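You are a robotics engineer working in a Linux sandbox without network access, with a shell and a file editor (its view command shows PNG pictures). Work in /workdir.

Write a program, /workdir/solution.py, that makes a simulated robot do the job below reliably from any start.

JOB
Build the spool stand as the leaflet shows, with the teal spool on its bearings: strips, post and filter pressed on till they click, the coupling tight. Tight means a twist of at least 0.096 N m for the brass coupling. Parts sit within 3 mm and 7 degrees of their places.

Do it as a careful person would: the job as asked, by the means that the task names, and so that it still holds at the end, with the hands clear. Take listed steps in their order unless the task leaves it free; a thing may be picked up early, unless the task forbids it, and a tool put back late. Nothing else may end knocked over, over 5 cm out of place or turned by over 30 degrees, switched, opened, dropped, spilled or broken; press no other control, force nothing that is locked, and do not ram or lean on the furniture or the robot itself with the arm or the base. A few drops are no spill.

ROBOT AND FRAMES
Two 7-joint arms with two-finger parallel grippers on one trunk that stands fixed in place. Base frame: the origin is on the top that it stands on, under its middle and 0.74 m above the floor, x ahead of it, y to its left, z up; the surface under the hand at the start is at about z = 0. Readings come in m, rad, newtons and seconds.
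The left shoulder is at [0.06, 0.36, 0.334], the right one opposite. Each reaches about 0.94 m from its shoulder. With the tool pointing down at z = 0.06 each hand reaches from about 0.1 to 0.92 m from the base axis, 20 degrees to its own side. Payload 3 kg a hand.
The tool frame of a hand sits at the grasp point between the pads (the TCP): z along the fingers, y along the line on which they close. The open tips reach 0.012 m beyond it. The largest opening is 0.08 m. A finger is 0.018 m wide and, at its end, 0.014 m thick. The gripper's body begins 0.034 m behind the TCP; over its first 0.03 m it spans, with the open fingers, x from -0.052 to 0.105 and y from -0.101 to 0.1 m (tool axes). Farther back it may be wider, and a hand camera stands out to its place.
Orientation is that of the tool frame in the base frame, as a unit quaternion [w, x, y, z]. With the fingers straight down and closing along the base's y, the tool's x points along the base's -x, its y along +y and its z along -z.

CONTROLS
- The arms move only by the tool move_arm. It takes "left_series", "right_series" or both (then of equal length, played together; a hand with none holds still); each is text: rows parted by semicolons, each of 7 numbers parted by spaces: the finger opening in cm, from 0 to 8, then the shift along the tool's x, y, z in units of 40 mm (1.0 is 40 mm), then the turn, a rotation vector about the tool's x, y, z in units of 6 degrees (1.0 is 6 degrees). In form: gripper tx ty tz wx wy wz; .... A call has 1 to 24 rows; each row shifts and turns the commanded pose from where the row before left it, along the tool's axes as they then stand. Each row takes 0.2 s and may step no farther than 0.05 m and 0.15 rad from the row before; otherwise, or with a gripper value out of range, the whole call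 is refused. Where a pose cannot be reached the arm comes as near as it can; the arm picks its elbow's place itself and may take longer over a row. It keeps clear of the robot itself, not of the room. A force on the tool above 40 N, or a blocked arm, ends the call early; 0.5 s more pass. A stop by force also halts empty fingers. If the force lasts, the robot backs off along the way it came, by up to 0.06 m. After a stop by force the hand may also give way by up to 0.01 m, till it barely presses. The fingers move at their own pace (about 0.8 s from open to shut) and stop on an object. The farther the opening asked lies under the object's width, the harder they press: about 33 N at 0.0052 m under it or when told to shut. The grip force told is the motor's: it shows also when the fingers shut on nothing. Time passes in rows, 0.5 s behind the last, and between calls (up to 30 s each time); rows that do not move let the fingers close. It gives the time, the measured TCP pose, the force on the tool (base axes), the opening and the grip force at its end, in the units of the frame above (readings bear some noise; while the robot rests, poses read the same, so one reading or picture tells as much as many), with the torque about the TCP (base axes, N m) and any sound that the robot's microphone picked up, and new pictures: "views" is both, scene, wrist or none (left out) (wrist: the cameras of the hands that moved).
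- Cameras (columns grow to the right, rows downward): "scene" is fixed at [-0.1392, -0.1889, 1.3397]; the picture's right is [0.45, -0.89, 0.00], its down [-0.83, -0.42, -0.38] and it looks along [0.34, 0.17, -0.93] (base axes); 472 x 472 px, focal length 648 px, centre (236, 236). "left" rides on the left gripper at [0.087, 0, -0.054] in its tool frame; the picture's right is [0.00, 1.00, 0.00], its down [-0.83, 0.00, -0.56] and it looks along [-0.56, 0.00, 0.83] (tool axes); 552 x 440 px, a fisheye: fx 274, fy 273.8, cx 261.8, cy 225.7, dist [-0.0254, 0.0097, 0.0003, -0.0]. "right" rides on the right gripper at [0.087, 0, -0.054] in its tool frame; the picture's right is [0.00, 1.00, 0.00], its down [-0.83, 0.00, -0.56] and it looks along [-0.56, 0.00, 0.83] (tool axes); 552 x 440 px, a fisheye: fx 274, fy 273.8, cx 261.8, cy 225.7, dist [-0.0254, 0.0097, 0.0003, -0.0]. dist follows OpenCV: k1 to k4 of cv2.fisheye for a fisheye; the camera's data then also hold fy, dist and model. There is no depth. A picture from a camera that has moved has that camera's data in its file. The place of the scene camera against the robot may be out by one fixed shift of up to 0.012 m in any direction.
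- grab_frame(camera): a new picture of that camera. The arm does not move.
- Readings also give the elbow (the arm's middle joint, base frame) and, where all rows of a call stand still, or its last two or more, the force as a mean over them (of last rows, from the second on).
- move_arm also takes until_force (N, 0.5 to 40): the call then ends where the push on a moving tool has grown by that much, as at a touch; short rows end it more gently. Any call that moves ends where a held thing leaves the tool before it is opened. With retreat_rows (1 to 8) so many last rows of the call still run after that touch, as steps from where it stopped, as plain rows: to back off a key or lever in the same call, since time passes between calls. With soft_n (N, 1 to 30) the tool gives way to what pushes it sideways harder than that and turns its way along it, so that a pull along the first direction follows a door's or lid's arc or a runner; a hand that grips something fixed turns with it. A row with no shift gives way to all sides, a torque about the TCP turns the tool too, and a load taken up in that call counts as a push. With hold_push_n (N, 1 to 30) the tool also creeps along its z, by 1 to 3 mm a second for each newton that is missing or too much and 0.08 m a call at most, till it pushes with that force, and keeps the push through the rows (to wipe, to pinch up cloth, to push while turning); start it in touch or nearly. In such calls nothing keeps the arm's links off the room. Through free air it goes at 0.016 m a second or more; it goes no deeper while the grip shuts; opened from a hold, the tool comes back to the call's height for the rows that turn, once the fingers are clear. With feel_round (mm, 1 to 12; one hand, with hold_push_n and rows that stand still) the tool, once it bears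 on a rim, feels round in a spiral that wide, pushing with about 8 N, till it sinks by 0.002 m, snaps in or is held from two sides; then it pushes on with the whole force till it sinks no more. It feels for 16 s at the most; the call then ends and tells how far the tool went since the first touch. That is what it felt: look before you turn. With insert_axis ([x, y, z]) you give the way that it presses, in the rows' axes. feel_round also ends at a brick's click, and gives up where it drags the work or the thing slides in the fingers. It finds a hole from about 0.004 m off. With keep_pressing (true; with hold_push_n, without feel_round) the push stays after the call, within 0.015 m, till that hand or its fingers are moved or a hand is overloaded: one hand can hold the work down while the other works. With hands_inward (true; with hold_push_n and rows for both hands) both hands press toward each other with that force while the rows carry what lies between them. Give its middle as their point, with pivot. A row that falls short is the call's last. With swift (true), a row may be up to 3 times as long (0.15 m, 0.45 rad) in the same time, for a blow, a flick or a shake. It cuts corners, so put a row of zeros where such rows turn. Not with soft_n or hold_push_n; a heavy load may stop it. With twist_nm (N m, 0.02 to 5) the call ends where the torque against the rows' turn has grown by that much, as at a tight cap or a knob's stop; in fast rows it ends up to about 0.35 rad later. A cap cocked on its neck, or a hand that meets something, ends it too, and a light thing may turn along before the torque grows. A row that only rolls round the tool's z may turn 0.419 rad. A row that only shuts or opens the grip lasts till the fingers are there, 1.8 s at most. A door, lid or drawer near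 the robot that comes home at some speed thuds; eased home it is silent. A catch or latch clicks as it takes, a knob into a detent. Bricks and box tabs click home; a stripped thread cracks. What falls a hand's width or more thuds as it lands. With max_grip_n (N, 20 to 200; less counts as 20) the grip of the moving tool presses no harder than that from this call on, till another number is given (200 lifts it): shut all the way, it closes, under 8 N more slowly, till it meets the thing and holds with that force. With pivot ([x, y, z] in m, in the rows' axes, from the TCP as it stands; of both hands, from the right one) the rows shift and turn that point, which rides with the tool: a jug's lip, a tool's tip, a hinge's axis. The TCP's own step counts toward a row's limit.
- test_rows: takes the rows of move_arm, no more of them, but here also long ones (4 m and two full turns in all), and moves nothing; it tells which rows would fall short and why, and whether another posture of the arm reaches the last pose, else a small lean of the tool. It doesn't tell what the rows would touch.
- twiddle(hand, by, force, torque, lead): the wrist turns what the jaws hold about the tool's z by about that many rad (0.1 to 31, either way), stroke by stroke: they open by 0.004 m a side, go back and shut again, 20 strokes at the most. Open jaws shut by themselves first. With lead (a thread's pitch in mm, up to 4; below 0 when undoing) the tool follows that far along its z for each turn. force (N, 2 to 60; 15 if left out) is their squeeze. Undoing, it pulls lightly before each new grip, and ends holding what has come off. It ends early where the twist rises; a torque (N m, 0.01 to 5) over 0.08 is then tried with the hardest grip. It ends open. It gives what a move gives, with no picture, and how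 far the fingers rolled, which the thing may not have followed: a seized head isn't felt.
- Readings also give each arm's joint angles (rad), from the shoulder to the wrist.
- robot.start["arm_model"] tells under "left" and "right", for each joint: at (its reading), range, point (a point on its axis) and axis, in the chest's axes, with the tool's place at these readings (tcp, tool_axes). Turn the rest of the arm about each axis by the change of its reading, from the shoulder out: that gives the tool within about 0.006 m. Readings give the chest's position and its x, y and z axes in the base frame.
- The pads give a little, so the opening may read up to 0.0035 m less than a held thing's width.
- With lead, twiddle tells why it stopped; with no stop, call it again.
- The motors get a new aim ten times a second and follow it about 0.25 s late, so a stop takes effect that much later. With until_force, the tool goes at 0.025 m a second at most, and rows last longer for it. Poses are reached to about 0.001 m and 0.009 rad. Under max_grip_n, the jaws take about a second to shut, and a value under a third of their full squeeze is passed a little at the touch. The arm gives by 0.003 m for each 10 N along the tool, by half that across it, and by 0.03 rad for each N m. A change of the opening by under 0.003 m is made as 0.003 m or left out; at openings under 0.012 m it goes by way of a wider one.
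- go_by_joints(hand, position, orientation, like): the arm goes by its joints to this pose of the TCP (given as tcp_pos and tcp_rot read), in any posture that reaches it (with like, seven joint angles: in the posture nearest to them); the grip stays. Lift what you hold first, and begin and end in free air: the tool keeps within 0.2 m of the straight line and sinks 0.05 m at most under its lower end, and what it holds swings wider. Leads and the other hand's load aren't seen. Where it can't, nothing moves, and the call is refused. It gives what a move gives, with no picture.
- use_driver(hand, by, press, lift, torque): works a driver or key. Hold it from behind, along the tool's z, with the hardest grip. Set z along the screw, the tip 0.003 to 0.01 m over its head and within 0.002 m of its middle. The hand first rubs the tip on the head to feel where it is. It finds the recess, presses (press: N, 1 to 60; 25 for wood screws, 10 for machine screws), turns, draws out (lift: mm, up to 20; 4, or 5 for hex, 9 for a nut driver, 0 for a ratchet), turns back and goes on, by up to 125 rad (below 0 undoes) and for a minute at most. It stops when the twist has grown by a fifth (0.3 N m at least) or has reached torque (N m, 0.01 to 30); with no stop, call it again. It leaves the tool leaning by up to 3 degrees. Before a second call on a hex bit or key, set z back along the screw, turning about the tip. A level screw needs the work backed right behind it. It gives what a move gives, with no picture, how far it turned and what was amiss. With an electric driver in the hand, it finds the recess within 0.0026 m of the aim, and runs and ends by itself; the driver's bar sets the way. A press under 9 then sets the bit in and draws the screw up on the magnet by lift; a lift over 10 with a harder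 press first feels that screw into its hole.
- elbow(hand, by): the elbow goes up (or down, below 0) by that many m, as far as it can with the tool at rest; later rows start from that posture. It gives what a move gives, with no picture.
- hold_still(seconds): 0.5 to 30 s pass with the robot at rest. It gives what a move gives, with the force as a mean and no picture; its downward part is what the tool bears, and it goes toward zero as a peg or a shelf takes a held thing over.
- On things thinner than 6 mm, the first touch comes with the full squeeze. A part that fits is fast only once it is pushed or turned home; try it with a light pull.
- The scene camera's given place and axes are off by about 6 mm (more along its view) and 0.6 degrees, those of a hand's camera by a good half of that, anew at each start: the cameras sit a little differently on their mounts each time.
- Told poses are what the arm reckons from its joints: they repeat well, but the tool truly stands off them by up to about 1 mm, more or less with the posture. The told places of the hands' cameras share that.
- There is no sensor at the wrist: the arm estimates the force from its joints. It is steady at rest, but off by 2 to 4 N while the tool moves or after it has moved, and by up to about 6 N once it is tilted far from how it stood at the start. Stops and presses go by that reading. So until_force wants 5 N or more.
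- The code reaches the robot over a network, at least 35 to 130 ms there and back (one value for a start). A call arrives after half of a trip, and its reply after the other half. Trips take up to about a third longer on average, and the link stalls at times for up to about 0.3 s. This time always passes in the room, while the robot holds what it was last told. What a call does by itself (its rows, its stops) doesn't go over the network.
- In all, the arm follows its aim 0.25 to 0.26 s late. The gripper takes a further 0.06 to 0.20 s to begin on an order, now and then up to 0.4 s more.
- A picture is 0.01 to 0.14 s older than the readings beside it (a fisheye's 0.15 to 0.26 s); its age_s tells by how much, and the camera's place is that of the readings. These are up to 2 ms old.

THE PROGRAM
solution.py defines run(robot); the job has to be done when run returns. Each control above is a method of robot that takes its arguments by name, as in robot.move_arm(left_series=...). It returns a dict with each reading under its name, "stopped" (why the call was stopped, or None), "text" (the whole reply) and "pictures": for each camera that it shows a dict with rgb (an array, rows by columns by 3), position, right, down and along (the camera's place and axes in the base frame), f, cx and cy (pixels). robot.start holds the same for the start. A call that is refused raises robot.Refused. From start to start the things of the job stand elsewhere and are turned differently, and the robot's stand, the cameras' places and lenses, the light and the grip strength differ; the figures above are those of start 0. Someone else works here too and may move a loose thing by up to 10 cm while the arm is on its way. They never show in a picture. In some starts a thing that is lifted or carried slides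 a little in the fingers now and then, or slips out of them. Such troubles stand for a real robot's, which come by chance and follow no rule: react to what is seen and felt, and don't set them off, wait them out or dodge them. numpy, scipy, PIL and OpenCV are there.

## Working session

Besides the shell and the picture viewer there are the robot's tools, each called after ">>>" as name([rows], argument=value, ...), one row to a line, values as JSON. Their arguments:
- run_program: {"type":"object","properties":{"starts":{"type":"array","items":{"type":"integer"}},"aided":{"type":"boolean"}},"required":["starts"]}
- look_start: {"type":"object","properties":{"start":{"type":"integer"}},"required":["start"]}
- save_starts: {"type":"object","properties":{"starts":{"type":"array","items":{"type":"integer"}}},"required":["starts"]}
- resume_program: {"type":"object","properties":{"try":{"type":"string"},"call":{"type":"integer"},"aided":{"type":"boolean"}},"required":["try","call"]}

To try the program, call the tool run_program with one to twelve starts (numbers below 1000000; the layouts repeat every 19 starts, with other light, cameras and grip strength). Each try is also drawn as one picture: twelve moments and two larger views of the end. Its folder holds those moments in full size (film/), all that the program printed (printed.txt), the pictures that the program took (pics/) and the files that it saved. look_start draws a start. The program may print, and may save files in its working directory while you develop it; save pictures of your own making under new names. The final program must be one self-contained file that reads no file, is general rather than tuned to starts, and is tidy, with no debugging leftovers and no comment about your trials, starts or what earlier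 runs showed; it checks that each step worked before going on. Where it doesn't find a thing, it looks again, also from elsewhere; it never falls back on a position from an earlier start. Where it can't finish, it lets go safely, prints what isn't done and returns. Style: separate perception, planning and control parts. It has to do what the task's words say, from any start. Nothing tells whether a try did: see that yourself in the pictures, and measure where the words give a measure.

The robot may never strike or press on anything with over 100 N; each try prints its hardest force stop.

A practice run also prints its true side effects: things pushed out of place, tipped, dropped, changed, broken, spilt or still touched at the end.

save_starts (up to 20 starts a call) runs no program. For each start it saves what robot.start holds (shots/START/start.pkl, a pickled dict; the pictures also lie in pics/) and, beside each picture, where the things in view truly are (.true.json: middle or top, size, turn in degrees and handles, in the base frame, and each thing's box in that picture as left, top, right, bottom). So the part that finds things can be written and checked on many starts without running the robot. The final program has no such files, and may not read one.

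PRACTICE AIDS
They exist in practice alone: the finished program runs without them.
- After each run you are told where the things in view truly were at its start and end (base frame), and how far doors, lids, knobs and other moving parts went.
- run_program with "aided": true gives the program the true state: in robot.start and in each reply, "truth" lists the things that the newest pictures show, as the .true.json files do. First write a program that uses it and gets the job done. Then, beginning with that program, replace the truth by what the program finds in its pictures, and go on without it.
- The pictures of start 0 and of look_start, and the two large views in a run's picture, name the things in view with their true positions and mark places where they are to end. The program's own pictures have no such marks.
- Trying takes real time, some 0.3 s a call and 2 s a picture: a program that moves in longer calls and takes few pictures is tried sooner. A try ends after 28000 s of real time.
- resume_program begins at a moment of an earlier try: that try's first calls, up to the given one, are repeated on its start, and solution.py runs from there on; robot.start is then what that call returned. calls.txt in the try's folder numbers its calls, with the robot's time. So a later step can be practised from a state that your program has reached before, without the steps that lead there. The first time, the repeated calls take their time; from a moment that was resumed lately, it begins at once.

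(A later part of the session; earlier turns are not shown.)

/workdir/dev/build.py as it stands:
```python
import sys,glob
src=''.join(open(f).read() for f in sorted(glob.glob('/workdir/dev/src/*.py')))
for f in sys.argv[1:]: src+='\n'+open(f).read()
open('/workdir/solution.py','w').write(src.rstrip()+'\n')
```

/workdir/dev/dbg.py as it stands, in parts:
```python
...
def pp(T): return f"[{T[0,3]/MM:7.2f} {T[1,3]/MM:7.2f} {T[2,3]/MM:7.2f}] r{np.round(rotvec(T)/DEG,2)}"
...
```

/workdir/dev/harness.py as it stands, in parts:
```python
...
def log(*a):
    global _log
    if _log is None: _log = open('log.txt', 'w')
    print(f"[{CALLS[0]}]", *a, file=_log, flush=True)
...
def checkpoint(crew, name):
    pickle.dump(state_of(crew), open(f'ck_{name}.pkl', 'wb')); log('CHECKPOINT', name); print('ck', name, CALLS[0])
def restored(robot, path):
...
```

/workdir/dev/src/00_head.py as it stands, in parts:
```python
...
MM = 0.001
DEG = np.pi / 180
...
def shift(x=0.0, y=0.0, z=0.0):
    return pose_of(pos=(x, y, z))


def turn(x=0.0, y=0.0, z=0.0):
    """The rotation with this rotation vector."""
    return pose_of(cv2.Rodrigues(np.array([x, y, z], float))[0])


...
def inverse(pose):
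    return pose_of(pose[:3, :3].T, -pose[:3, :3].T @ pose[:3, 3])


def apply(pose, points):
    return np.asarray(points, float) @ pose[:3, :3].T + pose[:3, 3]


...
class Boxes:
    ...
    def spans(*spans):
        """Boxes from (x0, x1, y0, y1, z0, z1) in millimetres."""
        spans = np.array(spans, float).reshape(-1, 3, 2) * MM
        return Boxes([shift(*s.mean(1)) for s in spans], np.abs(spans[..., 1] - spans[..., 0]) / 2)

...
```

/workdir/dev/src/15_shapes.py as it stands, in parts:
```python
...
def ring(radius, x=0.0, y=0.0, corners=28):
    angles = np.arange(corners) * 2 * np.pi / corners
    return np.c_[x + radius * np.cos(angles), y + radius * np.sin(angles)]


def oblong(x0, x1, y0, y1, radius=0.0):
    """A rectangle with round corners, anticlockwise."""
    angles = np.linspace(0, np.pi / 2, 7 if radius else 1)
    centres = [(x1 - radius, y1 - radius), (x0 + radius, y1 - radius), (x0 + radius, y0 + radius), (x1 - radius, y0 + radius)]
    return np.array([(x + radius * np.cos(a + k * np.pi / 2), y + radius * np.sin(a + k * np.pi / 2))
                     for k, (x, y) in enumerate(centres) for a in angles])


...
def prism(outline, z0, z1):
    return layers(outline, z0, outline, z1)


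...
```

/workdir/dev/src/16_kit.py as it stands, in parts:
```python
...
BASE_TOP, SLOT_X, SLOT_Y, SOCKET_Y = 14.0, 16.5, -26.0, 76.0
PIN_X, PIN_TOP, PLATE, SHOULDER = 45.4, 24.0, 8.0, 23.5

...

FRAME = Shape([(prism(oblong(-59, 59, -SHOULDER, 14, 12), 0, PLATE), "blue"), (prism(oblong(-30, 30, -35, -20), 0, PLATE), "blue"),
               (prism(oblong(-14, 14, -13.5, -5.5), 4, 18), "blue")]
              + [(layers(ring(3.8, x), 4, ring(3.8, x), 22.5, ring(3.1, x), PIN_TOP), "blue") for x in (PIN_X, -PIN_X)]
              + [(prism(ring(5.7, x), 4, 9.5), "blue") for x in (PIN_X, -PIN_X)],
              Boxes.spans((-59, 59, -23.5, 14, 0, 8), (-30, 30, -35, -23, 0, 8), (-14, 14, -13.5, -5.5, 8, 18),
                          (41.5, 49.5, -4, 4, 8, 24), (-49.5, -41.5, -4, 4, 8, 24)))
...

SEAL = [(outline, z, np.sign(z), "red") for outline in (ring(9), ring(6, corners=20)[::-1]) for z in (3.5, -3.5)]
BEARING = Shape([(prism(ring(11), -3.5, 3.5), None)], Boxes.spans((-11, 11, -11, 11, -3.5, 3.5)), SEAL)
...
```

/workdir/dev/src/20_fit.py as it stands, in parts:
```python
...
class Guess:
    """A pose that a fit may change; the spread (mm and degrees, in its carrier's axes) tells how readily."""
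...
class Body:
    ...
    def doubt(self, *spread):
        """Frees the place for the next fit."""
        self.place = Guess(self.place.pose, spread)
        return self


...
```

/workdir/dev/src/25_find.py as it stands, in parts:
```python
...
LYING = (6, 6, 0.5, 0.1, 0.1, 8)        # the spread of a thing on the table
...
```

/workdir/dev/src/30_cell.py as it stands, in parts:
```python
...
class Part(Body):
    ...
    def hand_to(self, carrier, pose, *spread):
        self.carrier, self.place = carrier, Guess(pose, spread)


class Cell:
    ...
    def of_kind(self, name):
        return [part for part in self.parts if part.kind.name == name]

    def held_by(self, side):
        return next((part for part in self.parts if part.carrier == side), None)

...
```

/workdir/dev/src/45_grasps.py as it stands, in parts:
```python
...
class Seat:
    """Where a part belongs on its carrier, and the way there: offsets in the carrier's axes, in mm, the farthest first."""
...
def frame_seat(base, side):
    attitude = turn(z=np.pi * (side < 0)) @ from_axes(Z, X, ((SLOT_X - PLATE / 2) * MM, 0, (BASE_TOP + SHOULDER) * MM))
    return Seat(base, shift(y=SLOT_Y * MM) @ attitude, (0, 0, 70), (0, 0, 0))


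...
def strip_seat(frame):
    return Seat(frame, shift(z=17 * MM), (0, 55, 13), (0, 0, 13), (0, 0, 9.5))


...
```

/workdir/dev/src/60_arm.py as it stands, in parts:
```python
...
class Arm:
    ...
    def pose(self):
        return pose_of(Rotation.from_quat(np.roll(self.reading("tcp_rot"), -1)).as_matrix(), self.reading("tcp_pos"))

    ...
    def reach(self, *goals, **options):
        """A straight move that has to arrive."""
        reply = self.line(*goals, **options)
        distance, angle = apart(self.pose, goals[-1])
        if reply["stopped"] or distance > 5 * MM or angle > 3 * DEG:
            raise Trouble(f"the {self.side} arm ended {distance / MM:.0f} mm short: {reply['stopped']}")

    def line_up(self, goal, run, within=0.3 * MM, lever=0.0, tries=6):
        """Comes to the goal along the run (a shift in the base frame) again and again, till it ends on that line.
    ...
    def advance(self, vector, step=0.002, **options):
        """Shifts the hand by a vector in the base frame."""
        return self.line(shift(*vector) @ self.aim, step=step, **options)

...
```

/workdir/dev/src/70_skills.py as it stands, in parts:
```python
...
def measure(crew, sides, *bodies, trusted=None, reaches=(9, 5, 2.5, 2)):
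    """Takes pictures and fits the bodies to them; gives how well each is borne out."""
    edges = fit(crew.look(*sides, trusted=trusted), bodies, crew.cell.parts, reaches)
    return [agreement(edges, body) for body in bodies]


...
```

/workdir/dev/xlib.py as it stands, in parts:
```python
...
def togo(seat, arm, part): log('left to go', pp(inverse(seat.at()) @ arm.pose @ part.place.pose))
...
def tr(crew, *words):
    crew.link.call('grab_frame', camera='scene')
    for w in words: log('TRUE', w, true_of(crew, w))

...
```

```bash
cd /workdir; cat dev/src/60_arm.py dev/src/65_crew.py dev/src/70_skills.py
```

```text
# ======================================================================================
# Control: moving one arm
# ======================================================================================

class Link:
    """The line to the robot; keeps its latest readings."""

    def __init__(self, robot):
        self.robot = robot
        self.readings = dict(robot.start)

    def call(self, name, **arguments):
        try:
            reply = getattr(self.robot, name)(**arguments)
        except self.robot.Refused as refusal:
            raise Trouble(f"{name} was refused: {refusal}") from None
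        self.readings.update(reply)
        return reply


class Arm:
    """One arm: its readings, its grip and its straight and joint moves."""

    def __init__(self, link, side):
        self.link, self.side = link, side
        self.kinematics = Kinematics(side, link.readings)
        self.aim = self.pose            # the commanded pose, as far as it can be told
        self.grip = self.opening        # the opening last commanded

    def reading(self, name):
        return np.array(self.link.readings[f"{self.side}_{name}"])

    @property
    def pose(self):
        return pose_of(Rotation.from_quat(np.roll(self.reading("tcp_rot"), -1)).as_matrix(), self.reading("tcp_pos"))

    @property
    def joints(self):
        return self.reading("joint angles")

    @property
    def opening(self):
        return float(self.reading("gripper_width"))

    @property
    def force(self):
        return self.reading("wrist_force")

    def play(self, poses, grips=None, **options):
        """Sends the poses as rows; gives the last reply."""
        rows, before = [], self.aim
        for pose, grip in zip(poses, grips or [self.grip] * len(poses)):
            step = inverse(before) @ pose
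            numbers = [np.clip(grip * 100, 0, 8), *step[:3, 3] / 0.04, *rotvec(step) / (6 * DEG)]
            rows.append(" ".join(f"{n:.5f}" for n in numbers))
            before, self.grip = pose, grip
        for first in range(0, len(rows), 24):
            reply = self.link.call("move_arm", **{f"{self.side}_series": "; ".join(rows[first:first + 24])}, **options)
            if reply["stopped"]:
                break
        distance, angle = apart(self.pose, before)
        gave_way = reply["stopped"] or "hold_push_n" in options or distance > 12 * MM or angle > 4 * DEG
        self.aim = blend(before, self.pose, 1 if gave_way else 0.4)
        return reply

    def line(self, *goals, step=0.025, rest=0, **options):
        """Moves straight through the goals, by this step for each row."""
        poses = [p for a, b in zip((self.aim, *goals), goals) for p in between(a, b, step, min(0.12, step * 12))]
        return self.play(poses + [goals[-1]] * rest, **options)

    def reach(self, *goals, **options):
        """A straight move that has to arrive."""
        reply = self.line(*goals, **options)
        distance, angle = apart(self.pose, goals[-1])
        if reply["stopped"] or distance > 5 * MM or angle > 3 * DEG:
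            raise Trouble(f"the {self.side} arm ended {distance / MM:.0f} mm short: {reply['stopped']}")

    def line_up(self, goal, run, within=0.3 * MM, lever=0.0, tries=6):
        """Comes to the goal along the run (a shift in the base frame) again and again, till it ends on that line.

        The joints' friction leaves the same error each time, and keeps it while the hand goes on that way.
        The error counts at the lever's distance from the TCP.
        """
        for _ in range(tries):
            self.line(shift(*-np.asarray(run)) @ goal, goal, step=0.003)
            self.aim = self.pose
            aside = np.linalg.norm(np.cross(goal[:3, 3] - self.aim[:3, 3], unit(run)))
            if np.hypot(aside, lever * apart(self.aim, goal)[1]) < within:
                break
            within *= 1.15

    def advance(self, vector, step=0.002, **options):
        """Shifts the hand by a vector in the base frame."""
        return self.line(shift(*vector) @ self.aim, step=step, **options)

    def set_grip(self, opening, force=200):
        """Opens or shuts the fingers and waits for them."""
        return self.play([self.aim] * 2, [opening] * 2, max_grip_n=force)

    def swing(self, path):
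        """Goes by the joints through these postures, in short legs; a leg that is refused is done in rows."""
        before = self.joints
        for posture in path:
            legs = int(np.ceil(np.abs((posture - before) / [0.7, 0.6, 0.9, 0.7, 1.2, 1.0, 1.8]).max()))
            for start, joints in itertools.pairwise(np.linspace(before, posture, legs + 1)):
                goal = self.kinematics.tool(joints)
                quaternion = np.roll(Rotation.from_matrix(goal[:3, :3]).as_quat(), 1)
                try:
                    reply = self.link.call("go_by_joints", hand=self.side, position=goal[:3, 3].tolist(),
                                           orientation=quaternion.tolist(), like=joints.tolist())
                except Trouble:
                    self.reach(*self.kinematics.frames(np.linspace(start, joints, 7)[1:])[:, 7])
                    continue
                self.aim = self.pose if reply["stopped"] else goal
                if reply["stopped"]:
                    raise Trouble(f"the {self.side} arm was stopped on its way: {reply['stopped']}")
            before = posture


# ======================================================================================
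# Control: both arms in the cell
# ======================================================================================

CRUISING = 0.19         # the height at which the hands cross the table


class Crew:
    """Both arms and their cameras, with what is known of the cell."""

    def __init__(self, robot):
        self.link = Link(robot)
        self.arms = {side: Arm(self.link, side) for side in SIDES}
        self.kinematics = {side: arm.kinematics for side, arm in self.arms.items()}
        self.lenses = {side: Guess(LENS, (5, 0.6)) for side in SIDES}
        self.cell = Cell({side: arm.pose for side, arm in self.arms.items()})
        self.rng = np.random.default_rng(0)
        self.waiting_postures = {side: waiting_postures(self.kinematics[side], self.rng) for side in SIDES}

    def tools(self, trusted=None):
        """Where the hands are told to be; a fit leaves the trusted one there and takes all else from it."""
        return {side: Guess(arm.pose, (0, 0) if side == trusted else (1.2, 0.15) if trusted else (0.4, 0.08))
                for side, arm in self.arms.items()}

    def look(self, *sides, trusted=None):
        """New views from these hands, taken once the arms have come to rest."""
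        self.link.call("hold_still", seconds=0.5)
        tools, openings = self.tools(trusted), {side: arm.opening for side, arm in self.arms.items()}
        return [View(self.link.call("grab_frame", camera=side)["pictures"][side], side, self.lenses[side], tools, openings)
                for side in sides]

    def clearance(self, side, opening=None, without=(), loaded=True):
        """The clearance of an arm as if the other were not there."""
        part = self.cell.held_by(side)
        load = part.shape.boxes.moved(part.place.pose) if part and loaded else Boxes()
        return Clearance(self.kinematics[side], opening or self.arms[side].opening, self.cell.obstacles(without), load)

    def clearance_now(self, side, **options):
        """The clearance of an arm with the other where it stands."""
        other = OTHER[side]
        return self.clearance(side, **options).beside(self.clearance(other), self.arms[other].joints, with_hand=True)

    def rise(self, side):
        """Lifts a hand that is low straight up, as far as that is free."""
        arm = self.arms[side]
        if arm.pose[2, 3] < CRUISING - 0.03:
            posture = plan_run(self.clearance_now(side), arm.joints, (0, 0, CRUISING - arm.pose[2, 3]))
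            lift = arm.kinematics.tool(posture)[2, 3] - arm.pose[2, 3]
            if lift > 0.01:
                arm.line(shift(z=lift) @ arm.aim, step=0.035)

    def make_way(self, side, postures, wanted=0.07):
        """Takes this arm away from where the other one is going to be in these postures; tells whether it is away."""
        arm, own, other = self.arms[side], self.clearance(side), self.clearance(OTHER[side])
        tests = [own.beside(other, posture) for posture in postures]

        def is_clear(posture):
            return all(test.from_other_arm(posture) > wanted for test in tests)

        if is_clear(arm.joints):
            return True
        self.rise(side)
        now, options = self.clearance_now(side), self.waiting_postures[side]
        for posture in options[np.argsort(arm.kinematics.strain(options) + np.linalg.norm(options - arm.joints, axis=1))]:
            path = is_clear(posture) and now.of(posture)[0] > 0.03 and plan_path(now, arm.joints, posture, self.rng)
            if path:
                arm.swing(path)
                return True
        return False

    def travel(self, side, posture, then=(), make_way=True, run_in=None):
        """Brings an arm to a posture, with room to go on through the tool poses that follow.

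        The last stretch is straight: it comes from that shift away, or else from above.
        """
        arm = self.arms[side]
        goal = arm.kinematics.tool(posture)
        way = [p for a, b in zip((goal, *then), then) for p in between(a, b, 0.03, 0.15)]
        onward = arm.kinematics.follow(posture, way) if way else None
        run_in = (0, 0, max(CRUISING - goal[2, 3], 0)) if run_in is None else run_in
        self.rise(side)
        if make_way:
            before = plan_run(self.clearance(side), posture, run_in)
            ends = [before, posture] + ([] if onward is None else list(onward))
            if not self.make_way(OTHER[side], ends + list(np.linspace(arm.joints, before, 8)[1:-1])):
                self.make_way(OTHER[side], ends, 0.035)
        clearance = self.clearance_now(side)
        path = plan_path(clearance, arm.joints, plan_run(clearance, posture, run_in), self.rng)
        if not path:
            raise Trouble(f"the {side} arm finds no free way")
        arm.swing(path)
        if apart(arm.aim, goal)[0] > 1 * MM:
            arm.reach(goal, step=0.03)

    def go_and_look(self, side, target, distances, slants, penalty=lambda tool: 0, make_way=True):
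        """Takes a camera to where it has the target in sight; tells whether there is such a place."""
        clearance = self.clearance(side) if make_way else self.clearance_now(side)
        posture = plan_look(clearance, viewpoints(target, distances, slants), penalty, self.arms[side].joints)
        if posture is not None:
            self.travel(side, posture, make_way=make_way)
        return posture is not None


def survey(crew):
    """Pictures of the whole table from above, two with each hand."""
    def overhead(side, y):
        crew.arms[side].reach(shift(0.4, y, 0.32) @ DOWN @ turn(y=30 * DEG), step=0.04)
        return crew.look(side)[0]

    left, right = max(0.33, crew.arms["left"].pose[1, 3]), crew.arms["right"].pose[1, 3]
    views = [overhead("right", right - 0.03), overhead("left", max(left - 0.22, right + 0.27)), overhead("left", left)]
    return views + [overhead("right", min(right + 0.18, left - 0.3))]


def calibrate(crew, views):
    """Finds how each camera sits on its hand, by looking at the base from several sides."""
    base = crew.cell.of_kind("base")[0]
    for side in SIDES:
        seen_from = []
        for slants in ((5, 20), (35, 45), (25, 40)):
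            def sameness(tool):
                return sum(3 * max(0, 1.6 - apart(tool, other)[1]) for other in seen_from)

            if crew.go_and_look(side, base.middle(), (0.15, 0.2, 0.27), slants, lambda tool: sameness(tool) + 8 * tool[2, 3]):
                seen_from.append(crew.arms[side].pose)
                views = views + crew.look(side)
    fit(views, [base], crew.cell.parts, (20, 14, 8, 4))
    edges = fit(views, [part for part in crew.cell.parts if part.kind.name in ("base", "frame", "strip")], crew.cell.parts)
    if agreement(edges, base) < 0.7:
        raise Trouble("the pictures of the base do not agree")
    for lens in crew.lenses.values():
        lens.prior, lens.spread = lens.pose, lens.spread * 1e-4
    return views


def take_stock(crew):
    """Finds the room's walls and all parts of the kit."""
    first = crew.look(*SIDES)
    views = survey(crew)
    furnish(crew.cell, views, first)
    for name in ("frame", "strip"):
        loose_parts(crew.cell, KINDS[name], views, 2)
    views = calibrate(crew, views)
    for name, count in (("post", 1), ("bearing", 4), ("filter", 1), ("coupling", 1)):
        loose_parts(crew.cell, KINDS[name], views, count)
    return views


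# ======================================================================================
# Control: picking up, handing over and bringing to a seat
# ======================================================================================

IN_HAND = (2, 0.4, 2, 1.5, 4, 1.5)      # the spread of a thing between the pads


def measure(crew, sides, *bodies, trusted=None, reaches=(9, 5, 2.5, 2)):
    """Takes pictures and fits the bodies to them; gives how well each is borne out."""
    edges = fit(crew.look(*sides, trusted=trusted), bodies, crew.cell.parts, reaches)
    return [agreement(edges, body) for body in bodies]


def grip(crew, side, part, grasp):
    """Shuts the fingers on the part and checks its width."""
    arm = crew.arms[side]
    arm.set_grip(0)
    if abs(arm.opening - grasp.width + 1.5 * MM) > 3.5 * MM:
        raise Trouble(f"the {side} hand shut to {arm.opening / MM:.1f} mm on the {part.kind.name}")


def pick_up(crew, side, part, grasp):
    arm = crew.arms[side]
    clearance = crew.clearance(side, grasp.opening, [part])
    plan = plan_pick(clearance, part.pose(), grasp, HANDLING[part.kind.name].symmetries, arm.joints)
    if not plan:
        raise Trouble(f"the {side} hand cannot get at the {part.kind.name}")
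    _, symmetry, posture = plan
    part.hand_to(None, part.pose() @ symmetry, *LYING)
    arm.set_grip(grasp.opening)
    crew.travel(side, posture, then=[part.pose() @ grasp.pose])
    for height in (PICK_HEIGHT, 0.025):
        arm.reach(shift(z=height) @ part.pose() @ grasp.pose)
        if measure(crew, [side], part.doubt(*LYING), trusted=side)[0] < 0.4:
            raise Trouble(f"the {part.kind.name} is not where it was")
    goal = part.pose() @ grasp.pose
    arm.reach(shift(z=0.025) @ goal, goal, step=0.005, until_force=10)
    grip(crew, side, part, grasp)
    part.hand_to(side, inverse(grasp.pose), *IN_HAND)
    arm.reach(shift(z=0.02) @ goal, step=0.005)
    arm.reach(shift(z=PICK_HEIGHT) @ goal)
    if measure(crew, [side], part)[0] < 0.4:
        raise Trouble(f"the {part.kind.name} is not in the hand")


def hand_over(crew, giver, part, pick, hold):
    taker = OTHER[giver]
    give, take = crew.arms[giver], crew.arms[taker]
    clearances = {giver: crew.clearance(giver), taker: crew.clearance(taker, hold.opening)}
    plan = plan_handover(clearances, giver, pick, hold, np.array([0.36, 0, 0.24]), crew.rng)
    if not plan:
        raise Trouble("there is no room for a hand-over")
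    _, pose, giving, taking = plan
    take.set_grip(hold.opening)
    crew.travel(giver, giving, run_in=(0, 0, 0))
    crew.travel(taker, taking, make_way=False, run_in=-0.08 * (pose @ hold.pose)[:3, 2])
    for distance in (HANDOVER_RUN, 0.028):
        take.reach(part.pose(crew.tools()) @ hold.pose @ shift(z=-distance))
        views = crew.look(*SIDES, trusted=taker)
        if agreement(fit(views, [part.doubt(*IN_HAND)], crew.cell.parts), part) < 0.4:
            raise Trouble(f"the {part.kind.name} is not in the hand")
    goal = part.pose(views[0].tools) @ hold.pose
    take.reach(goal @ shift(z=-0.028), goal, step=0.005, until_force=10)
    grip(crew, taker, part, hold)
    part.hand_to(taker, inverse(hold.pose), *IN_HAND)
    give.set_grip(pick.opening + 4 * MM)
    give.reach(give.aim @ shift(z=-0.02), step=0.005)
    give.reach(give.aim @ shift(z=0.02 - HANDOVER_RUN))
    if measure(crew, SIDES, part, trusted=taker)[0] < 0.4:
        raise Trouble(f"the {part.kind.name} is not in the hand")


def bring(crew, side, part, seat):
    """Takes the held part to the start of its way to the seat."""
    clearance = crew.clearance(side, loaded=False)
    plan = plan_fitting(clearance, seat, inverse(part.place.pose), HANDLING[part.kind.name].symmetries)
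    if not plan:
        raise Trouble(f"the {side} hand cannot bring the {part.kind.name} to its place")
    _, symmetry, posture = plan
    part.hand_to(side, part.place.pose @ inverse(symmetry), *IN_HAND)
    crew.travel(side, posture, then=[seat.at(offset) @ inverse(part.place.pose) for offset in seat.way[1:]])


def fetch(crew, part, seat):
    """Picks the part up and brings it near its seat; gives the side that then holds it, and the grasp."""
    plans = plan_transfers(crew.cell, crew.kinematics, part, seat)
    if not plans:
        raise Trouble(f"there is no way to fetch the {part.kind.name}")
    _, side, pick, hold = plans[0]
    pick_up(crew, side, part, pick)
    hand_over(crew, side, part, pick, hold)
    bring(crew, OTHER[side], part, seat)
    return OTHER[side], hold


def watch(crew, side, target, holder):
    """Takes the free hand to where its camera sees the target from another side than the holder's."""
    own = unit((crew.arms[holder].pose @ LENS)[:3, 3] - target)

    def penalty(tool):
        eye = (tool @ LENS)[:3, 3]
        return 3 * abs(unit(eye - target) @ own) + 12 * np.linalg.norm(eye - target)

    return crew.go_and_look(side, target, (0.14, 0.18, 0.23), (45, 55, 65), penalty, make_way=False)
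```

```bash
cd /workdir; cat dev/harness.py dev/xlib.py dev/x1.py dev/load.py dev/last.sh dev/fits.py dev/t_plan.py dev/mkcells.py
```

```text
# ---- dev harness ----
import pickle, time, os, traceback
np.set_printoptions(precision=3, suppress=True, linewidth=170)
_log = None
CALLS = [0]
def log(*a):
    global _log
    if _log is None: _log = open('log.txt', 'w')
    print(f"[{CALLS[0]}]", *a, file=_log, flush=True)
exec(open('/workdir/dev/dbg.py').read())
_call = Link.call
def _logged(self, name, **kw):
    try:
        r = _call(self, name, **kw)
    except Trouble as t:
        log('REFUSED', name, t, {k: np.round(v, 3) if isinstance(v, list) else v for k, v in kw.items()}, [np.round(self.readings[s + '_joint angles'], 2) for s in SIDES]); raise
    CALLS[0] += 1
    if name not in ('grab_frame', 'hold_still'):
        sd = kw.get('hand') or ('left' if 'left_series' in kw else 'right')
        extra = [l for l in r['text'].split('\n') if l and not l.startswith(('left_', 'right_', 'clock', 'chest', 'truth')) and 'joints allow' not in l]
        opts = {k: v for k, v in kw.items() if k not in ('left_series', 'right_series', 'position', 'orientation', 'like', 'hand')}
        miss = np.abs(np.array(r[sd + '_joint angles']) - kw['like']).max() if 'like' in kw else 0
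        log(f"  t={r['clock']:.1f}", name[:4], sd[0], np.round(np.array(r[sd + '_tcp_pos']) / MM, 1), 'F', np.round(r[sd + '_wrist_force'], 1), f"w{r[sd + '_gripper_width'] / MM:.1f} g{r[sd + '_grasp_force']:.0f}", opts or '', f"miss{miss:.2f}" if miss > 0.1 else '', r['stopped'] or '', *extra)
    return r
Link.call = _logged
_look = Crew.look
def _looked(self, *sides, **kw):
    V = _look(self, *sides, **kw)
    for v in V:
        v.tag = f"{CALLS[0]:04d}_{v.side}"
    return V
Crew.look = _looked
_View = View.__init__
def _vinit(self, picture, *a):
    _View(self, picture, *a); self.picture = picture
View.__init__ = _vinit
def dump_views(name, V, crew):
    pickle.dump(dict(S=[dict(pic=v.picture, side=v.side, tools={s: t.prior for s, t in v.tools.items()}, openings=v.openings) for v in V], state=state_of(crew)), open(name + '.pkl', 'wb'))
def save_im(name, im): cv2.imwrite(name + '.png', np.ascontiguousarray(im[..., ::-1]))
def state_of(crew):
    c = crew.cell
    return dict(le=c.left_edge, fe=c.far_edge, fx=(c.fixtures.poses, c.fixtures.halves), calls=CALLS[0], rng=pickle.dumps(crew.rng),
                parts=[(p.kind.name, c.parts.index(p.carrier) if isinstance(p.carrier, Body) else p.carrier, p.place.pose, p.place.spread) for p in c.parts],
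                lenses={s: (l.pose, l.spread) for s, l in crew.lenses.items()}, arms={s: (a.aim, a.grip) for s, a in crew.arms.items()},
                readings={k: v for k, v in crew.link.readings.items() if k not in ('pictures', 'truth')})
def checkpoint(crew, name):
    pickle.dump(state_of(crew), open(f'ck_{name}.pkl', 'wb')); log('CHECKPOINT', name); print('ck', name, CALLS[0])
def restored(robot, path):
    d = pickle.load(open(path, 'rb'))
    robot_start = dict(d['readings']); robot_start.update(robot.start)
    class R:
        start = robot_start
        def __getattr__(self, k): return getattr(robot, k)
    crew = Crew(R()); restore_state(crew, d); CALLS[0] = d['calls']
    for s, (aim, grip) in d['arms'].items(): crew.arms[s].aim, crew.arms[s].grip = aim, grip
    return crew
def guarded(body):
    def run(robot):
        box = {}
        try:
            body(robot, box)
        except Exception as e:
            log(traceback.format_exc()); print('failed:', e)
            if 'crew' in box: checkpoint(box['crew'], 'fail')
    return run
_fit = fit
SAVE_FITS = [True]
def fit(views, bodies, others=(), reaches=(9, 5, 2.5, 2)):
    edges = _fit(views, bodies, others, reaches)
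    import inspect
    who = [f.function for f in inspect.stack()[1:4]]
    if SAVE_FITS[0] and 'find' not in who and 'find_leaflet' not in who and len(views) <= 4 and all(hasattr(v, 'tag') for v in views):
        os.makedirs('fits', exist_ok=True)
        for v in views:
            try: save_im('fits/' + v.tag, draw(v, edges, 560))
            except Exception as e: log('draw', e)
        pickle.dump(dict(S=[dict(pic=v.picture, side=v.side, tools={s: t.prior for s, t in v.tools.items()}, openings=v.openings) for v in views], state=state_of(CREW[0])), open('fits/' + views[-1].tag + '.pkl', 'wb'))
        for b in bodies: log('   fit', getattr(getattr(b, 'kind', None), 'name', '?'), f"{agreement(edges, b):.2f}", f"n{sum(len(e.index) for e in edges if e.body is b)}", off(b.place))
        if len(views) > 1: log('   tools', *[s[0] + off(t) for s, t in views[-1].tools.items() if t.spread.max() > 1e-6])
    return edges
CREW = [None]
_Crew = Crew.__init__
def _cinit(self, robot):
    _Crew(self, robot); CREW[0] = self
Crew.__init__ = _cinit
def true_of(crew, word):
    return [(t['centre'], t['yaw'], t['tilt']) for t in crew.link.readings.get('truth', []) if word in t['name']]
def align(crew, side, part, seat, offset, bodies, sides=None, first=True):
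    arm = crew.arms[side]
    goal = seat.at(offset) @ inverse(part.place.pose)
    arm.reach(goal, step=0.012)
    part.doubt(.5, .2, .5, 1, 2, 1); bodies[0].doubt(*(LYING if first else (.3, .3, .3, .05, .05, .1)))
    for b in bodies[1:]: b.place.spread = Guess(b.place.pose, (.2, .2, .1, .2, 1.5, .2)).spread
    return measure(crew, sides or [side], part, *bodies, trusted=side)
def togo(seat, arm, part): log('left to go', pp(inverse(seat.at()) @ arm.pose @ part.place.pose))
def let_go(crew, side, part, seat, hold):
    arm = crew.arms[side]
    arm.set_grip(hold.opening)
    part.hand_to(seat.carrier, seat.pose, 0, 0)
    arm.reach(shift(z=0.02) @ arm.aim, step=0.005); arm.reach(shift(z=0.04) @ arm.aim)
def tr(crew, *words):
    crew.link.call('grab_frame', camera='scene')
    for w in words: log('TRUE', w, true_of(crew, w))

def put_bearing(crew, side, part, seat, hold, base, F):
    arm = crew.arms[side]; n = seat.carrier.pose()[:3, 2]
    at = lambda x, y, z: seat.at((x * MM, y * MM, z * MM)) @ inverse(part.place.pose)
    for f, s in zip(F, (1, -1)): f.place.prior = frame_seat(base, s).pose
    for k in range(4):
        align(crew, side, part, seat, (0, 0.03, 0.019), [base, *F])
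        before = base.pose()
        arm.reach(at(0, 0, 22), step=0.01); arm.line_up(at(0, 0, 15.8), -0.008 * n); togo(seat, arm, part)
        arm.advance(-0.0065 * n, 0.001); togo(seat, arm, part)
        pin = apply(seat.at(), (0, 0, 0))
        measure(crew, [side], base.doubt(3, 3, .1, .02, .02, 2), *F, trusted=side, reaches=(15, 9, 5, 2.5))
        moved = (pin - apply(seat.at(), (0, 0, 0))) @ n
        log('RESULT pushed', moved / MM)
        if moved < 2.5 * MM:
            arm.advance(-n * ((arm.pose @ part.place.pose)[:3, 3] - seat.at()[:3, 3]) @ np.outer(n, n) * -1 if False else -n * (((arm.pose @ part.place.pose)[:3, 3] - seat.at()[:3, 3]) @ n + 0.001), 0.002)
            togo(seat, arm, part)
            return let_go(crew, side, part, seat, hold)
        arm.advance(0.012 * n); arm.reach(shift(z=0.03) @ arm.aim)
    raise Trouble('bearing')
def peek(crew, holder, part, cam):
    """cam: camera pose in the part's frame."""
    class G: pass
    a, b = G(), G(); a.pose = inverse(part.place.pose); b.pose = cam @ inverse(LENS)
    o = OTHER[holder]
    plan = plan_handover({holder: crew.clearance(holder), o: crew.clearance(o)}, holder, a, b, np.array([0.36, 0, 0.26]), crew.rng, 3)
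    if not plan: return log('no peek')
    crew.travel(holder, plan[2], run_in=(0, 0, 0)); crew.travel(o, plan[3], make_way=False, run_in=(0, 0, 0))
    crew.arms[o].reach(plan[1] @ b.pose)
    measure(crew, SIDES, part.doubt(*IN_HAND), trusted=holder)
    crew.arms[o].reach(plan[1] @ b.pose @ shift(z=-0.06))
@guarded
def run(robot, box):
    crew = box['crew'] = restored(robot, '/workdir/runs/022_start15/ck_s1.pkl')
    cell = crew.cell; base = cell.of_kind('base')[0]; F = cell.of_kind('frame')
    side = 'right'; part = cell.held_by(side); arm = crew.arms[side]
    crew.arms['left'].set_grip(0.08)
    for x in (0.045, -0.045):
        peek(crew, side, part, from_axes(-Y, Z, (x, -0.005, -0.125)))
import glob,pickle,json,time,sys
sys.path.insert(0,'/workdir/dev')
for _f in sorted(glob.glob('/workdir/dev/src/*.py')): exec(compile(open(_f).read(),_f,'exec'))
np.set_printoptions(precision=3,suppress=True,linewidth=170)
from vis import wr,grid,gain
def start(i): return pickle.load(open(f'/workdir/shots/{i}/start.pkl','rb'))
def truth(i):
    out=[]
    for c in ('scene','left','right'):
        for t in json.load(open(f'/workdir/shots/{i}/pics/000_{c}.true.json'))['things']:
            if not any(o['name']==t['name'] and o['centre']==t['centre'] for o in out): out.append(t)
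    return out
exec(open('/workdir/dev/dbg.py').read())
def offline(path):
    d=pickle.load(open(path,'rb'))
    class R: start=d['readings']
    crew=Crew(R()); restore_state(crew,d)
    for s,(aim,grip) in d['arms'].items(): crew.arms[s].aim,crew.arms[s].grip=aim,grip
    return crew
#!/bin/bash
# last.sh [from call] : log of the newest run
d=$(ls -d /workdir/runs/* | tail -1); echo $d
awk -v n=${1:-0} '/^\[[0-9]+\]/{c=substr($1,2)+0} c>=n' $d/log.txt | grep -v '^ *[~^]*$' | cut -c1-${2:-220}
# fits.py call call ... : montage of the newest run's fit overlays -> tmp/a.png
import sys,glob,cv2,os
sys.path.insert(0,'/workdir/dev')
from vis import *
d=os.environ.get('RUN') and glob.glob('/workdir/runs/'+os.environ['RUN']+'*')[0] or sorted(glob.glob('/workdir/runs/*'))[-1]
S=int(os.environ.get('S',460))
ims=[]
for a in sys.argv[1:]:
    lo,hi=(a.split('-')*2)[:2]
    for f in sorted(glob.glob(d+'/fits/*.png')):
        if int(lo)<=int(os.path.basename(f)[:4])<=int(hi):
            im=cv2.imread(f)[...,::-1]; k=S/max(im.shape[:2]); im=cv2.resize(im,None,fx=k,fy=k,interpolation=cv2.INTER_AREA)
            im=gain(im,99.5) if im.max()<200 else im
            im=np.ascontiguousarray(im); cv2.putText(im,os.path.basename(f)[:6],(3,14),0,0.5,(255,255,255),1); ims.append(im)
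wr('a.png',grid(ims,min(len(ims),int(os.environ.get('N',3)))))
exec(open('dev/load.py').read())
for i in map(int,sys.argv[1:]):
    s=start(i); K={k:Kinematics(k,s) for k in SIDES}; c=cell_of(i); base=c.of_kind('base')[0]; out=[]; t0=time.time()
    def go(part,seat):
        P=plan_transfers(c,K,part,seat)
        if P: out.append(f"{part.kind.name[:2]}:{P[0][1][0]}{P[0][0]:.1f}")
        else:
            h=HANDLING[part.kind.name]; th=c.obstacles([part])
            pk=''.join(sd[0] for sd in SIDES if any(plan_pick(Clearance(K[sd],g.opening,th),part.pose(),g,h.symmetries) for g in h.picks))
            pl=''.join(sd[0] for sd in SIDES if any(plan_fitting(Clearance(K[sd],g.opening,th),seat,g.pose,h.symmetries) for g in h.holds))
            out.append(f"{part.kind.name[:2]}:XX({pk}/{pl})")
        part.hand_to(seat.carrier,seat.pose,0,0)
    F=c.of_kind('frame')
    for f,sd in zip(F,(1,-1)): go(f,frame_seat(base,sd))
    for b,(f,e) in zip(c.of_kind('bearing'),itertools.product(F,(1,-1))): go(b,bearing_seat(f,e))
    for st,f in zip(c.of_kind('strip'),F): go(st,strip_seat(f))
    po,co,fi=(c.of_kind(k)[0] for k in ('post','coupling','filter'))
    go(po,post_seat(base)); go(co,coupling_seat(po)); go(fi,filter_seat(co))
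    print(i,' '.join(out),f"{time.time()-t0:.0f}s",flush=True)
exec(open('dev/load.py').read())
out={}
for i in range(19):
    S=pickle.load(open(f'data/survey{i}.pkl','rb')); V,_=mkviews(S)
    cell=Cell(S[0]['tools']); furnish(cell,V[2:],V[:2])
    for k,n in (('frame',2),('strip',2),('post',1),('bearing',4),('filter',1),('coupling',1)):
        f=loose_parts(cell,KINDS[k],V[2:],n)
        T=truth(i); nm={'frame':'side frame','bearing':'ball bearing'}.get(k,k)
        d=[min([np.linalg.norm(b.middle()[:2]-t['centre'][:2]) for t in T if nm in t['name']],default=9) for b in f]
        if len(f)<n or max(d)>0.012: print(i,k,d,[np.round(b.middle(),3) for b in f])
    out[i]=dict(le=cell.left_edge,fe=cell.far_edge,fx=(cell.fixtures.poses,cell.fixtures.halves),parts=[(p.kind.name,p.pose()) for p in cell.parts])
pickle.dump(out,open('data/cells.pkl','wb'))
```

View /workdir/start0/pics/000_scene.png

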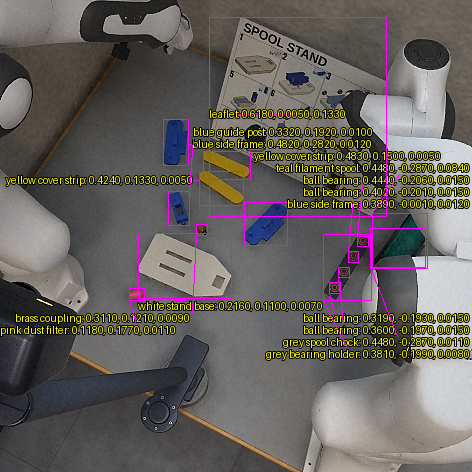

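```bash
cd /workdir; python3 - <<'E'
import re
p='dev/src/16_kit.py'; s=open(p).read()
s=s.replace("PIN_X, PIN_TOP, PLATE, SHOULDER = 45.4, 24.0, 8.0, 23.5","PIN_X, PIN_TOP, PLATE, SHOULDER, RIB_TOP = 45.2, 23.8, 8.0, 23.5, 18.0")
s=s.replace("oblong(-59, 59, -SHOULDER, 14, 12)","oblong(-59, 59, -SHOULDER, 13.5, 11.5)")
s=s.replace("prism(oblong(-14, 14, -13.5, -5.5), 4, 18)","prism(oblong(-14.4, 14.4, -13.5, -5.9), 4, RIB_TOP)")
s=s.replace("ring(3.8, x), 22.5","ring(3.8, x), 22.2").replace("ring(5.7, x)","ring(5.3, x)")
s=s.replace("Boxes.spans((-59, 59, -23.5, 14, 0, 8)","Boxes.spans((-59, 59, -23.5, 13.5, 0, 8)")
s=s.replace("(ring(9), ring(6, corners=20)[::-1])","(ring(8.7), ring(5.9, corners=20)[::-1])")
open(p,'w').write(s)
p='dev/src/45_grasps.py'; s=open(p).read()
s=s.replace("return Seat(frame, shift(z=17 * MM), (0, 55, 13), (0, 0, 13), (0, 0, 9.5))","return Seat(frame, shift(z=RIB_TOP * MM), (0, 55, 12), (0, 0, 12), (0, 0, 8.5))")
open(p,'w').write(s)
E
cat dev/dbg.py; cat dev/refine.py; tail -30 runs/022_start15/log.txt | cut -c1-200
```

```text
def told_lens(pic, tool):
    return inverse(tool) @ pose_of(np.stack([pic['right'],pic['down'],pic['along']],1), pic['position'])
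def draw(view, edges, zoom=2, box=None, pad=25):
    im=np.clip(view.image*110,0,255).astype(np.uint8)
    es=[e for e in edges if e.view is view]
    if box is None and es:
        P=np.vstack([view.project(e.points()) for e in es]); lo=np.maximum(P.min(0)-pad,0).astype(int); hi=np.minimum(P.max(0)+pad,view.size).astype(int)
    elif box is None: lo,hi=np.zeros(2,int),view.size
    else: lo,hi=np.array(box[:2]),np.array(box[2:])
    if zoom>20: zoom=zoom/max(hi-lo)
    im=cv2.resize(im[lo[1]:hi[1],lo[0]:hi[0]],None,fx=zoom,fy=zoom,interpolation=cv2.INTER_CUBIC)
    for e in es:
        P=view.project(e.points()); ok=e.agreeing()
        for p,f,o,c in zip(P,e.found,ok,e.contrast):
            a=((p-lo+.5)*zoom-.5); b=((f-lo+.5)*zoom-.5)
            if c>MIN_CONTRAST: cv2.line(im,tuple((a*16).astype(int)),tuple((b*16).astype(int)),(255,255,0),1,cv2.LINE_AA,4)
            cv2.circle(im,tuple((a*16).astype(int)),18,(0,255,0) if o else (255,0,0),-1,cv2.LINE_AA,4)
    return im
def pp(T): return f"[{T[0,3]/MM:7.2f} {T[1,3]/MM:7.2f} {T[2,3]/MM:7.2f}] r{np.round(rotvec(T)/DEG,2)}"
def off(g): o=g.offset(); return f"{np.round(o[:3]/MM,2)}mm {np.round(o[3:]/DEG,2)}deg"
def mkviews(S, lens=None, spread=(0.4,0.08)):
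    lens=lens or {s:Guess(LENS,(5,0.6)) for s in SIDES}
    return [View(s['pic'],s['side'],lens[s['side']],{k:Guess(T,spread) for k,T in s['tools'].items()},s['openings']) for s in S],lens
def show(v): return np.clip(v.image*110,0,255).astype(np.uint8)
def cell_of(i):
    d=pickle.load(open('/workdir/data/cells.pkl','rb'))[i]
    c=Cell({'left':np.eye(4)}); c.left_edge,c.far_edge,c.fixtures=d['le'],d['fe'],Boxes(*d['fx']); c.parts=[Part(KINDS[k],T) for k,T in d['parts']]
    return c
def restore_state(crew, d):
    c = crew.cell
    if 'rng' in d: crew.rng = pickle.loads(d['rng'])
    c.left_edge, c.far_edge, c.fixtures = d['le'], d['fe'], Boxes(*d['fx'])
    c.parts = [Part(KINDS[k], T) for k, _, T, _ in d['parts']]
    for p, (_, car, T, sp) in zip(c.parts, d['parts']):
        p.carrier = c.parts[car] if isinstance(car, int) else car; p.place.spread = sp
    for s, (T, sp) in d['lenses'].items(): crew.lenses[s] = Guess(T, (0, 0)); crew.lenses[s].spread = sp
def load_views(path, spread=(0.4,0.08)):
    d = pickle.load(open(path, 'rb'))
    class C: pass
    crew = C(); crew.cell = Cell({'left': np.eye(4)}); crew.lenses = {}
    restore_state(crew, d['state'])
    return crew, mkviews(d['S'], crew.lenses, spread)[0]
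exec(open('dev/load.py').read())
def frame(L=59,top=14,sh=23.5,rc=12,pl=8,tab=30,tb=35,rib=14,r0=13.5,r1=5.5,rh=18,px=45.4,pr=3.8,pc=22.5,pt=24,pe=3.1,cr=5.7,ch=9.5):
    return Shape([(prism(oblong(-L, L, -sh, top, rc), 0, pl), "blue"), (prism(oblong(-tab, tab, -tb, -20), 0, pl), "blue"),
               (prism(oblong(-rib, rib, -r0, -r1), 4, rh), "blue")]
              + [(layers(ring(pr, x), 4, ring(pr, x), pc, ring(pe, x), pt), "blue") for x in (px, -px)]
              + [(prism(ring(cr, x), 4, ch), "blue") for x in (px, -px)], None)
def strip(L=45,r=14,t=9): return Shape([(prism(np.vstack([ring(r, L), ring(r, -L)]), 0, t), "yellow")], None)
def bearing(a=9,b=6,h=3.5): return Shape([(prism(ring(11), -h, h), None)], None, [(o, z, np.sign(z), "red") for o in (ring(a), ring(b, corners=20)[::-1]) for z in (h, -h)])
if os.path.exists('dev/refine_more.py') if (os:=__import__('os')) else 0: exec(open('dev/refine_more.py').read())
def refine(kind, make, files, fixed=(), rounds=3, step=0.25, gamma=1):
    import inspect
    P={k:v.default for k,v in inspect.signature(make).parameters.items()}; names=[k for k in P if k not in fixed]
    cases=[]
    for f in files:
        crew,V=load_views(f,(0.8,0.1))
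        held=[p for p in crew.cell.parts if p.kind.name==kind and p.carrier in SIDES]
        for v in V: v.image=v.image**gamma
        if held:
            V[0].tools[held[0].carrier].spread[:]=1e-7; cases.append((V,held[0].doubt(2,2)))
    def rms(shape):
        out=[]
        for V,b in cases:
            b.shape=shape; E=fit(V,[b],(),(3,2.5))
            out+=[e.errors()[e.contrast>0.1] for e in E]
        r=np.concatenate(out); return np.mean(np.log1p((r/0.5)**2)), np.median(np.abs(r)), np.median(r)
    print(kind,len(cases),'start',np.round(rms(make(**P)),3))
    for it in range(rounds):
        for k in names:
            c=[rms(make(**{**P,k:P[k]+d}))[0] for d in (-step,0,step)]
            cur=c[0]+c[2]-2*c[1]
            if max(c)-min(c)>0.002: P[k]=round(P[k]+(np.clip((c[0]-c[2])/(2*cur),-2,2) if cur>1e-4 else np.sign(c[0]-c[2]))*step,2)
        print(np.round(rms(make(**P)),3),{k:float(v) for k,v in P.items()},flush=True)
if __name__=='__main__':
    kind=sys.argv[1]; files=[f for g in sys.argv[4:] for f in sorted(glob.glob(g))]
    files=[f for f in files if len(pickle.load(open(f,'rb'))['S'])==2]
    refine(kind,globals()[kind],files,sys.argv[3].split(','),gamma=float(sys.argv[2]),rounds=2)
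[454]   t=549.1 move l [378.9 175.2  80. ] F [ 1.  -0.4 -1.3] w27.4 g38   
[456]    fit strip 1.00 n76 [-0.49  0.35 -0.13]mm [-0.05 -0.06 -0.48]deg
[457]   t=551.8 move r [230.9 -32.5 101.8] F [-0.2 -0.2  0.7] w15.8 g0 {'max_grip_n': 200}  
[458]   t=553.2 move l [378.9 174.8 190.6] F [ 1.1  0.4 -1.4] w27.4 g38   
[459]   t=554.4 move r [230.5 -33.6 172.7] F [-0.2 -0.5 -1.3] w15.8 g0   
[460]   t=556.1 go_b r [ 383.1 -104.8  231. ] F [-0.6  1.9 -0.1] w15.8 g0   
[461]   t=557.7 go_b r [ 481.7 -330.4  290.3] F [-1.   1.4  1.9] w15.8 g0   
[462]   t=559.5 go_b l [435.2 108.6 215.1] F [ 0.8  1.6 -1.2] w27.4 g38   
[463]   t=561.2 go_b l [409.8 -43.8 259.3] F [ 2.1  1.2 -0.9] w27.4 g38   
[464]   t=563.0 go_b r [ 489.3 -172.1  322.9] F [ 2.5  1.6 -2.5] w15.8 g0   
[465]   t=564.2 move r [ 443.3 -126.   275.7] F [ 3.1 -0.4 -2.2] w15.8 g0   
[466]   t=565.0 move r [ 443.6 -126.3  276.1] F [ 2.9 -0.5 -2.3] w15.8 g0   
[469]    fit strip 1.00 n161 [ 1.43  0.25 -1.06]mm [-0.27  0.05 -0.24]deg
[469]    tools l[ 0.05  0.16 -0.35]mm [ 0.09 -0.09  0.09]deg
[470]   t=567.5 move r [ 429.1 -109.3  262. ] F [ 2.2  0.1 -2.8] w15.8 g0   
[473]    fit strip 0.99 n161 [ 0.29  0.02 -0.18]mm [-0.04  0.06  0.27]deg
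[473]    tools l[-0.05  0.17 -0.58]mm [ 0.08 -0.07  0.08]deg
[474]   t=570.8 move r [412.6 -92.8 244.5] F [ 3.3  0.5 -1.2] w15.8 g0 {'until_force': 10}  
[475]   t=572.0 move r [412.8 -92.9 244.6] F [ 3.4  1.4 -1.4] w7.9 g38 {'max_grip_n': 200}  
[476]   t=573.2 move l [410.1 -44.2 259. ] F [ 1.9 -0.1 -2.6] w40.3 g0 {'max_grip_n': 200}  
[477]   t=574.6 move l [402.4 -35.6 274.8] F [ 2.6 -0.3 -2.3] w40.3 g0   
[478]   t=575.6 move l [387.7 -20.  303.7] F [ 2.1 -0.5 -2.7] w40.3 g0   
[481]    fit strip 1.00 n131 [-0.34  0.09  0.12]mm [ 0.3  -0.59  0.15]deg
[481]    tools l[-0.24  0.66 -0.53]mm [ 0.03  0.   -0.01]deg
[482]   t=578.5 go_b l [480.  155.6 235.3] F [ 1.6 -0.5 -0.5] w40.3 g0   
[483]   t=579.9 go_b l [476.3 341.7 186.2] F [ 1.7 -0.4 -0.5] w40.3 g0   
[484]   t=582.3 go_b r [347.3 -37.1 192.3] F [ 1.7  1.6 -0.6] w7.9 g38   
[485]   t=584.7 go_b r [265.7  51.3 189.5] F [-0.2  0.1  2.4] w7.9 g38  miss0.10 
[486]   t=585.9 move r [266.2  51.9 114.5] F [-1.1 -0.2  2.4] w7.9 g38   
[486] CHECKPOINT s1
```

```bash
cd /workdir; cat > dev/x1.py <<'E'
@guarded
def run(robot, box):
    crew = box['crew'] = restored(robot, '/workdir/runs/022_start15/ck_s1.pkl')
    cell = crew.cell; base = cell.of_kind('base')[0]; F = cell.of_kind('frame')
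    side = 'right'; part = cell.held_by(side); arm = crew.arms[side]
    for f, s in zip(F, (1, -1)): f.hand_to(base, frame_seat(base, s).pose, 0, 0)
    seat = strip_seat(F[0]); n = F[0].pose()[:3, 2]
    at = lambda y, z, roll: seat.at((0, y * MM, z * MM)) @ turn(x=roll * DEG) @ inverse(part.place.pose)
    tr(crew, 'base', 'strip')
    log('hold', pp(inverse(part.place.pose)))
    for y, z in ((40, 12), (0, 12)):
        arm.reach(at(y, z, 10), step=0.012)
        part.doubt(.5, .2, .5, 1, 2, 1); base.doubt(*(LYING if y else (.5, .5, .3, .05, .05, .3)))
        for f in F: f.place.spread = Guess(f.place.pose, (.2, .2, .1, .2, 1.5, .2)).spread
        measure(crew, [side], part, base, *F, trusted=side)
    arm.line_up(at(0, 7.5, 10), -0.006 * n, lever=0.045); togo(seat, arm, part)
    arm.advance(-0.005 * n, 0.001); togo(seat, arm, part)
    pin = apply(seat.at(), (0, 0, 0))
    measure(crew, [side], part.doubt(.5, .2, .5, 1, 2, 1), base.doubt(3, 3, .1, .02, .02, 2), *F, trusted=side, reaches=(15, 9, 5, 2.5))
    log('RESULT pushed', (pin - apply(seat.at(), (0, 0, 0))) @ n / MM); togo(seat, arm, part)
    tr(crew, 'base', 'strip')
    checkpoint(crew, 'hung')
E
python3 dev/build.py dev/harness.py dev/xlib.py dev/x1.py
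```

```text
(no output)
```

>>> resume_program(try="022_start15", call=483, aided=true)

```text
start 15: the program ran to its end; ended at 596 s after 12 calls; force stops 0; side effects: rs cheek is still touched; picture: runs/025_start15/film.png
truly, at the start (base frame, m): white stand base middle [0.246, 0.004, 0.007], turned 96.0 degrees; blue side frame middle [0.435, -0.091, 0.012], turned -44.0 degrees; blue side frame middle [0.308, 0.157, 0.012], turned -87.0 degrees; ball bearing middle [0.189, -0.129, 0.015], turned -73.0 degrees; ball bearing middle [0.229, -0.117, 0.015], turned -73.0 degrees; ball bearing middle [0.27, -0.105, 0.015], turned -73.0 degrees; ball bearing middle [0.31, -0.093, 0.015], turned -73.0 degrees; teal filament spool middle [0.333, -0.261, 0.084], turned -10.0 degrees; yellow cover strip middle [0.381, 0.131, 0.005], turned -88.0 degrees; yellow cover strip middle [0.467, 0.1, 0.005], turned -76.0 degrees; blue guide post middle [0.238, 0.302, 0.01], turned -96.0 degrees; brass coupling middle [0.461, 0.241, 0.009], turned 46.0 degrees; pink dust filter middle [0.23, 0.144, 0.011], turned 8.0 degrees; leaflet middle [0.62, -0.055, 0.133], turned -91.0 degrees; blue radio module middle [0.425, -0.395, 0.007], turned -90.0 degrees; green motor driver middle [0.415, -0.45, 0.011], turned -90.0 degrees
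truly, at the end (base frame, m): white stand base middle [0.246, 0.001, 0.007], turned 95.0 degrees; blue side frame middle [0.274, -0.022, 0.027], turned 5.0 degrees; blue side frame middle [0.269, 0.028, 0.027], turned -175.0 degrees; ball bearing middle [0.319, -0.022, 0.037], turned -179.0 degrees; ball bearing middle [0.23, -0.029, 0.037], turned -179.0 degrees; ball bearing middle [0.224, 0.032, 0.037], turned -3.0 degrees; ball bearing middle [0.313, 0.041, 0.037], turned -177.0 degrees; teal filament spool middle [0.333, -0.261, 0.084], turned -10.0 degrees; yellow cover strip middle [0.268, 0.045, 0.036], turned -174.0 degrees; yellow cover strip middle [0.467, 0.1, 0.005], turned -76.0 degrees; blue guide post middle [0.238, 0.302, 0.01], turned -96.0 degrees; brass coupling middle [0.461, 0.241, 0.009], turned 46.0 degrees; pink dust filter middle [0.23, 0.144, 0.011], turned 8.0 degrees; grey bearing holder middle [0.249, -0.111, 0.008], turned -73.0 degrees; grey spool chock middle [0.333, -0.261, 0.011], turned -100.0 degrees; leaflet middle [0.62, -0.055, 0.133], turned -91.0 degrees
ck hung 495
```

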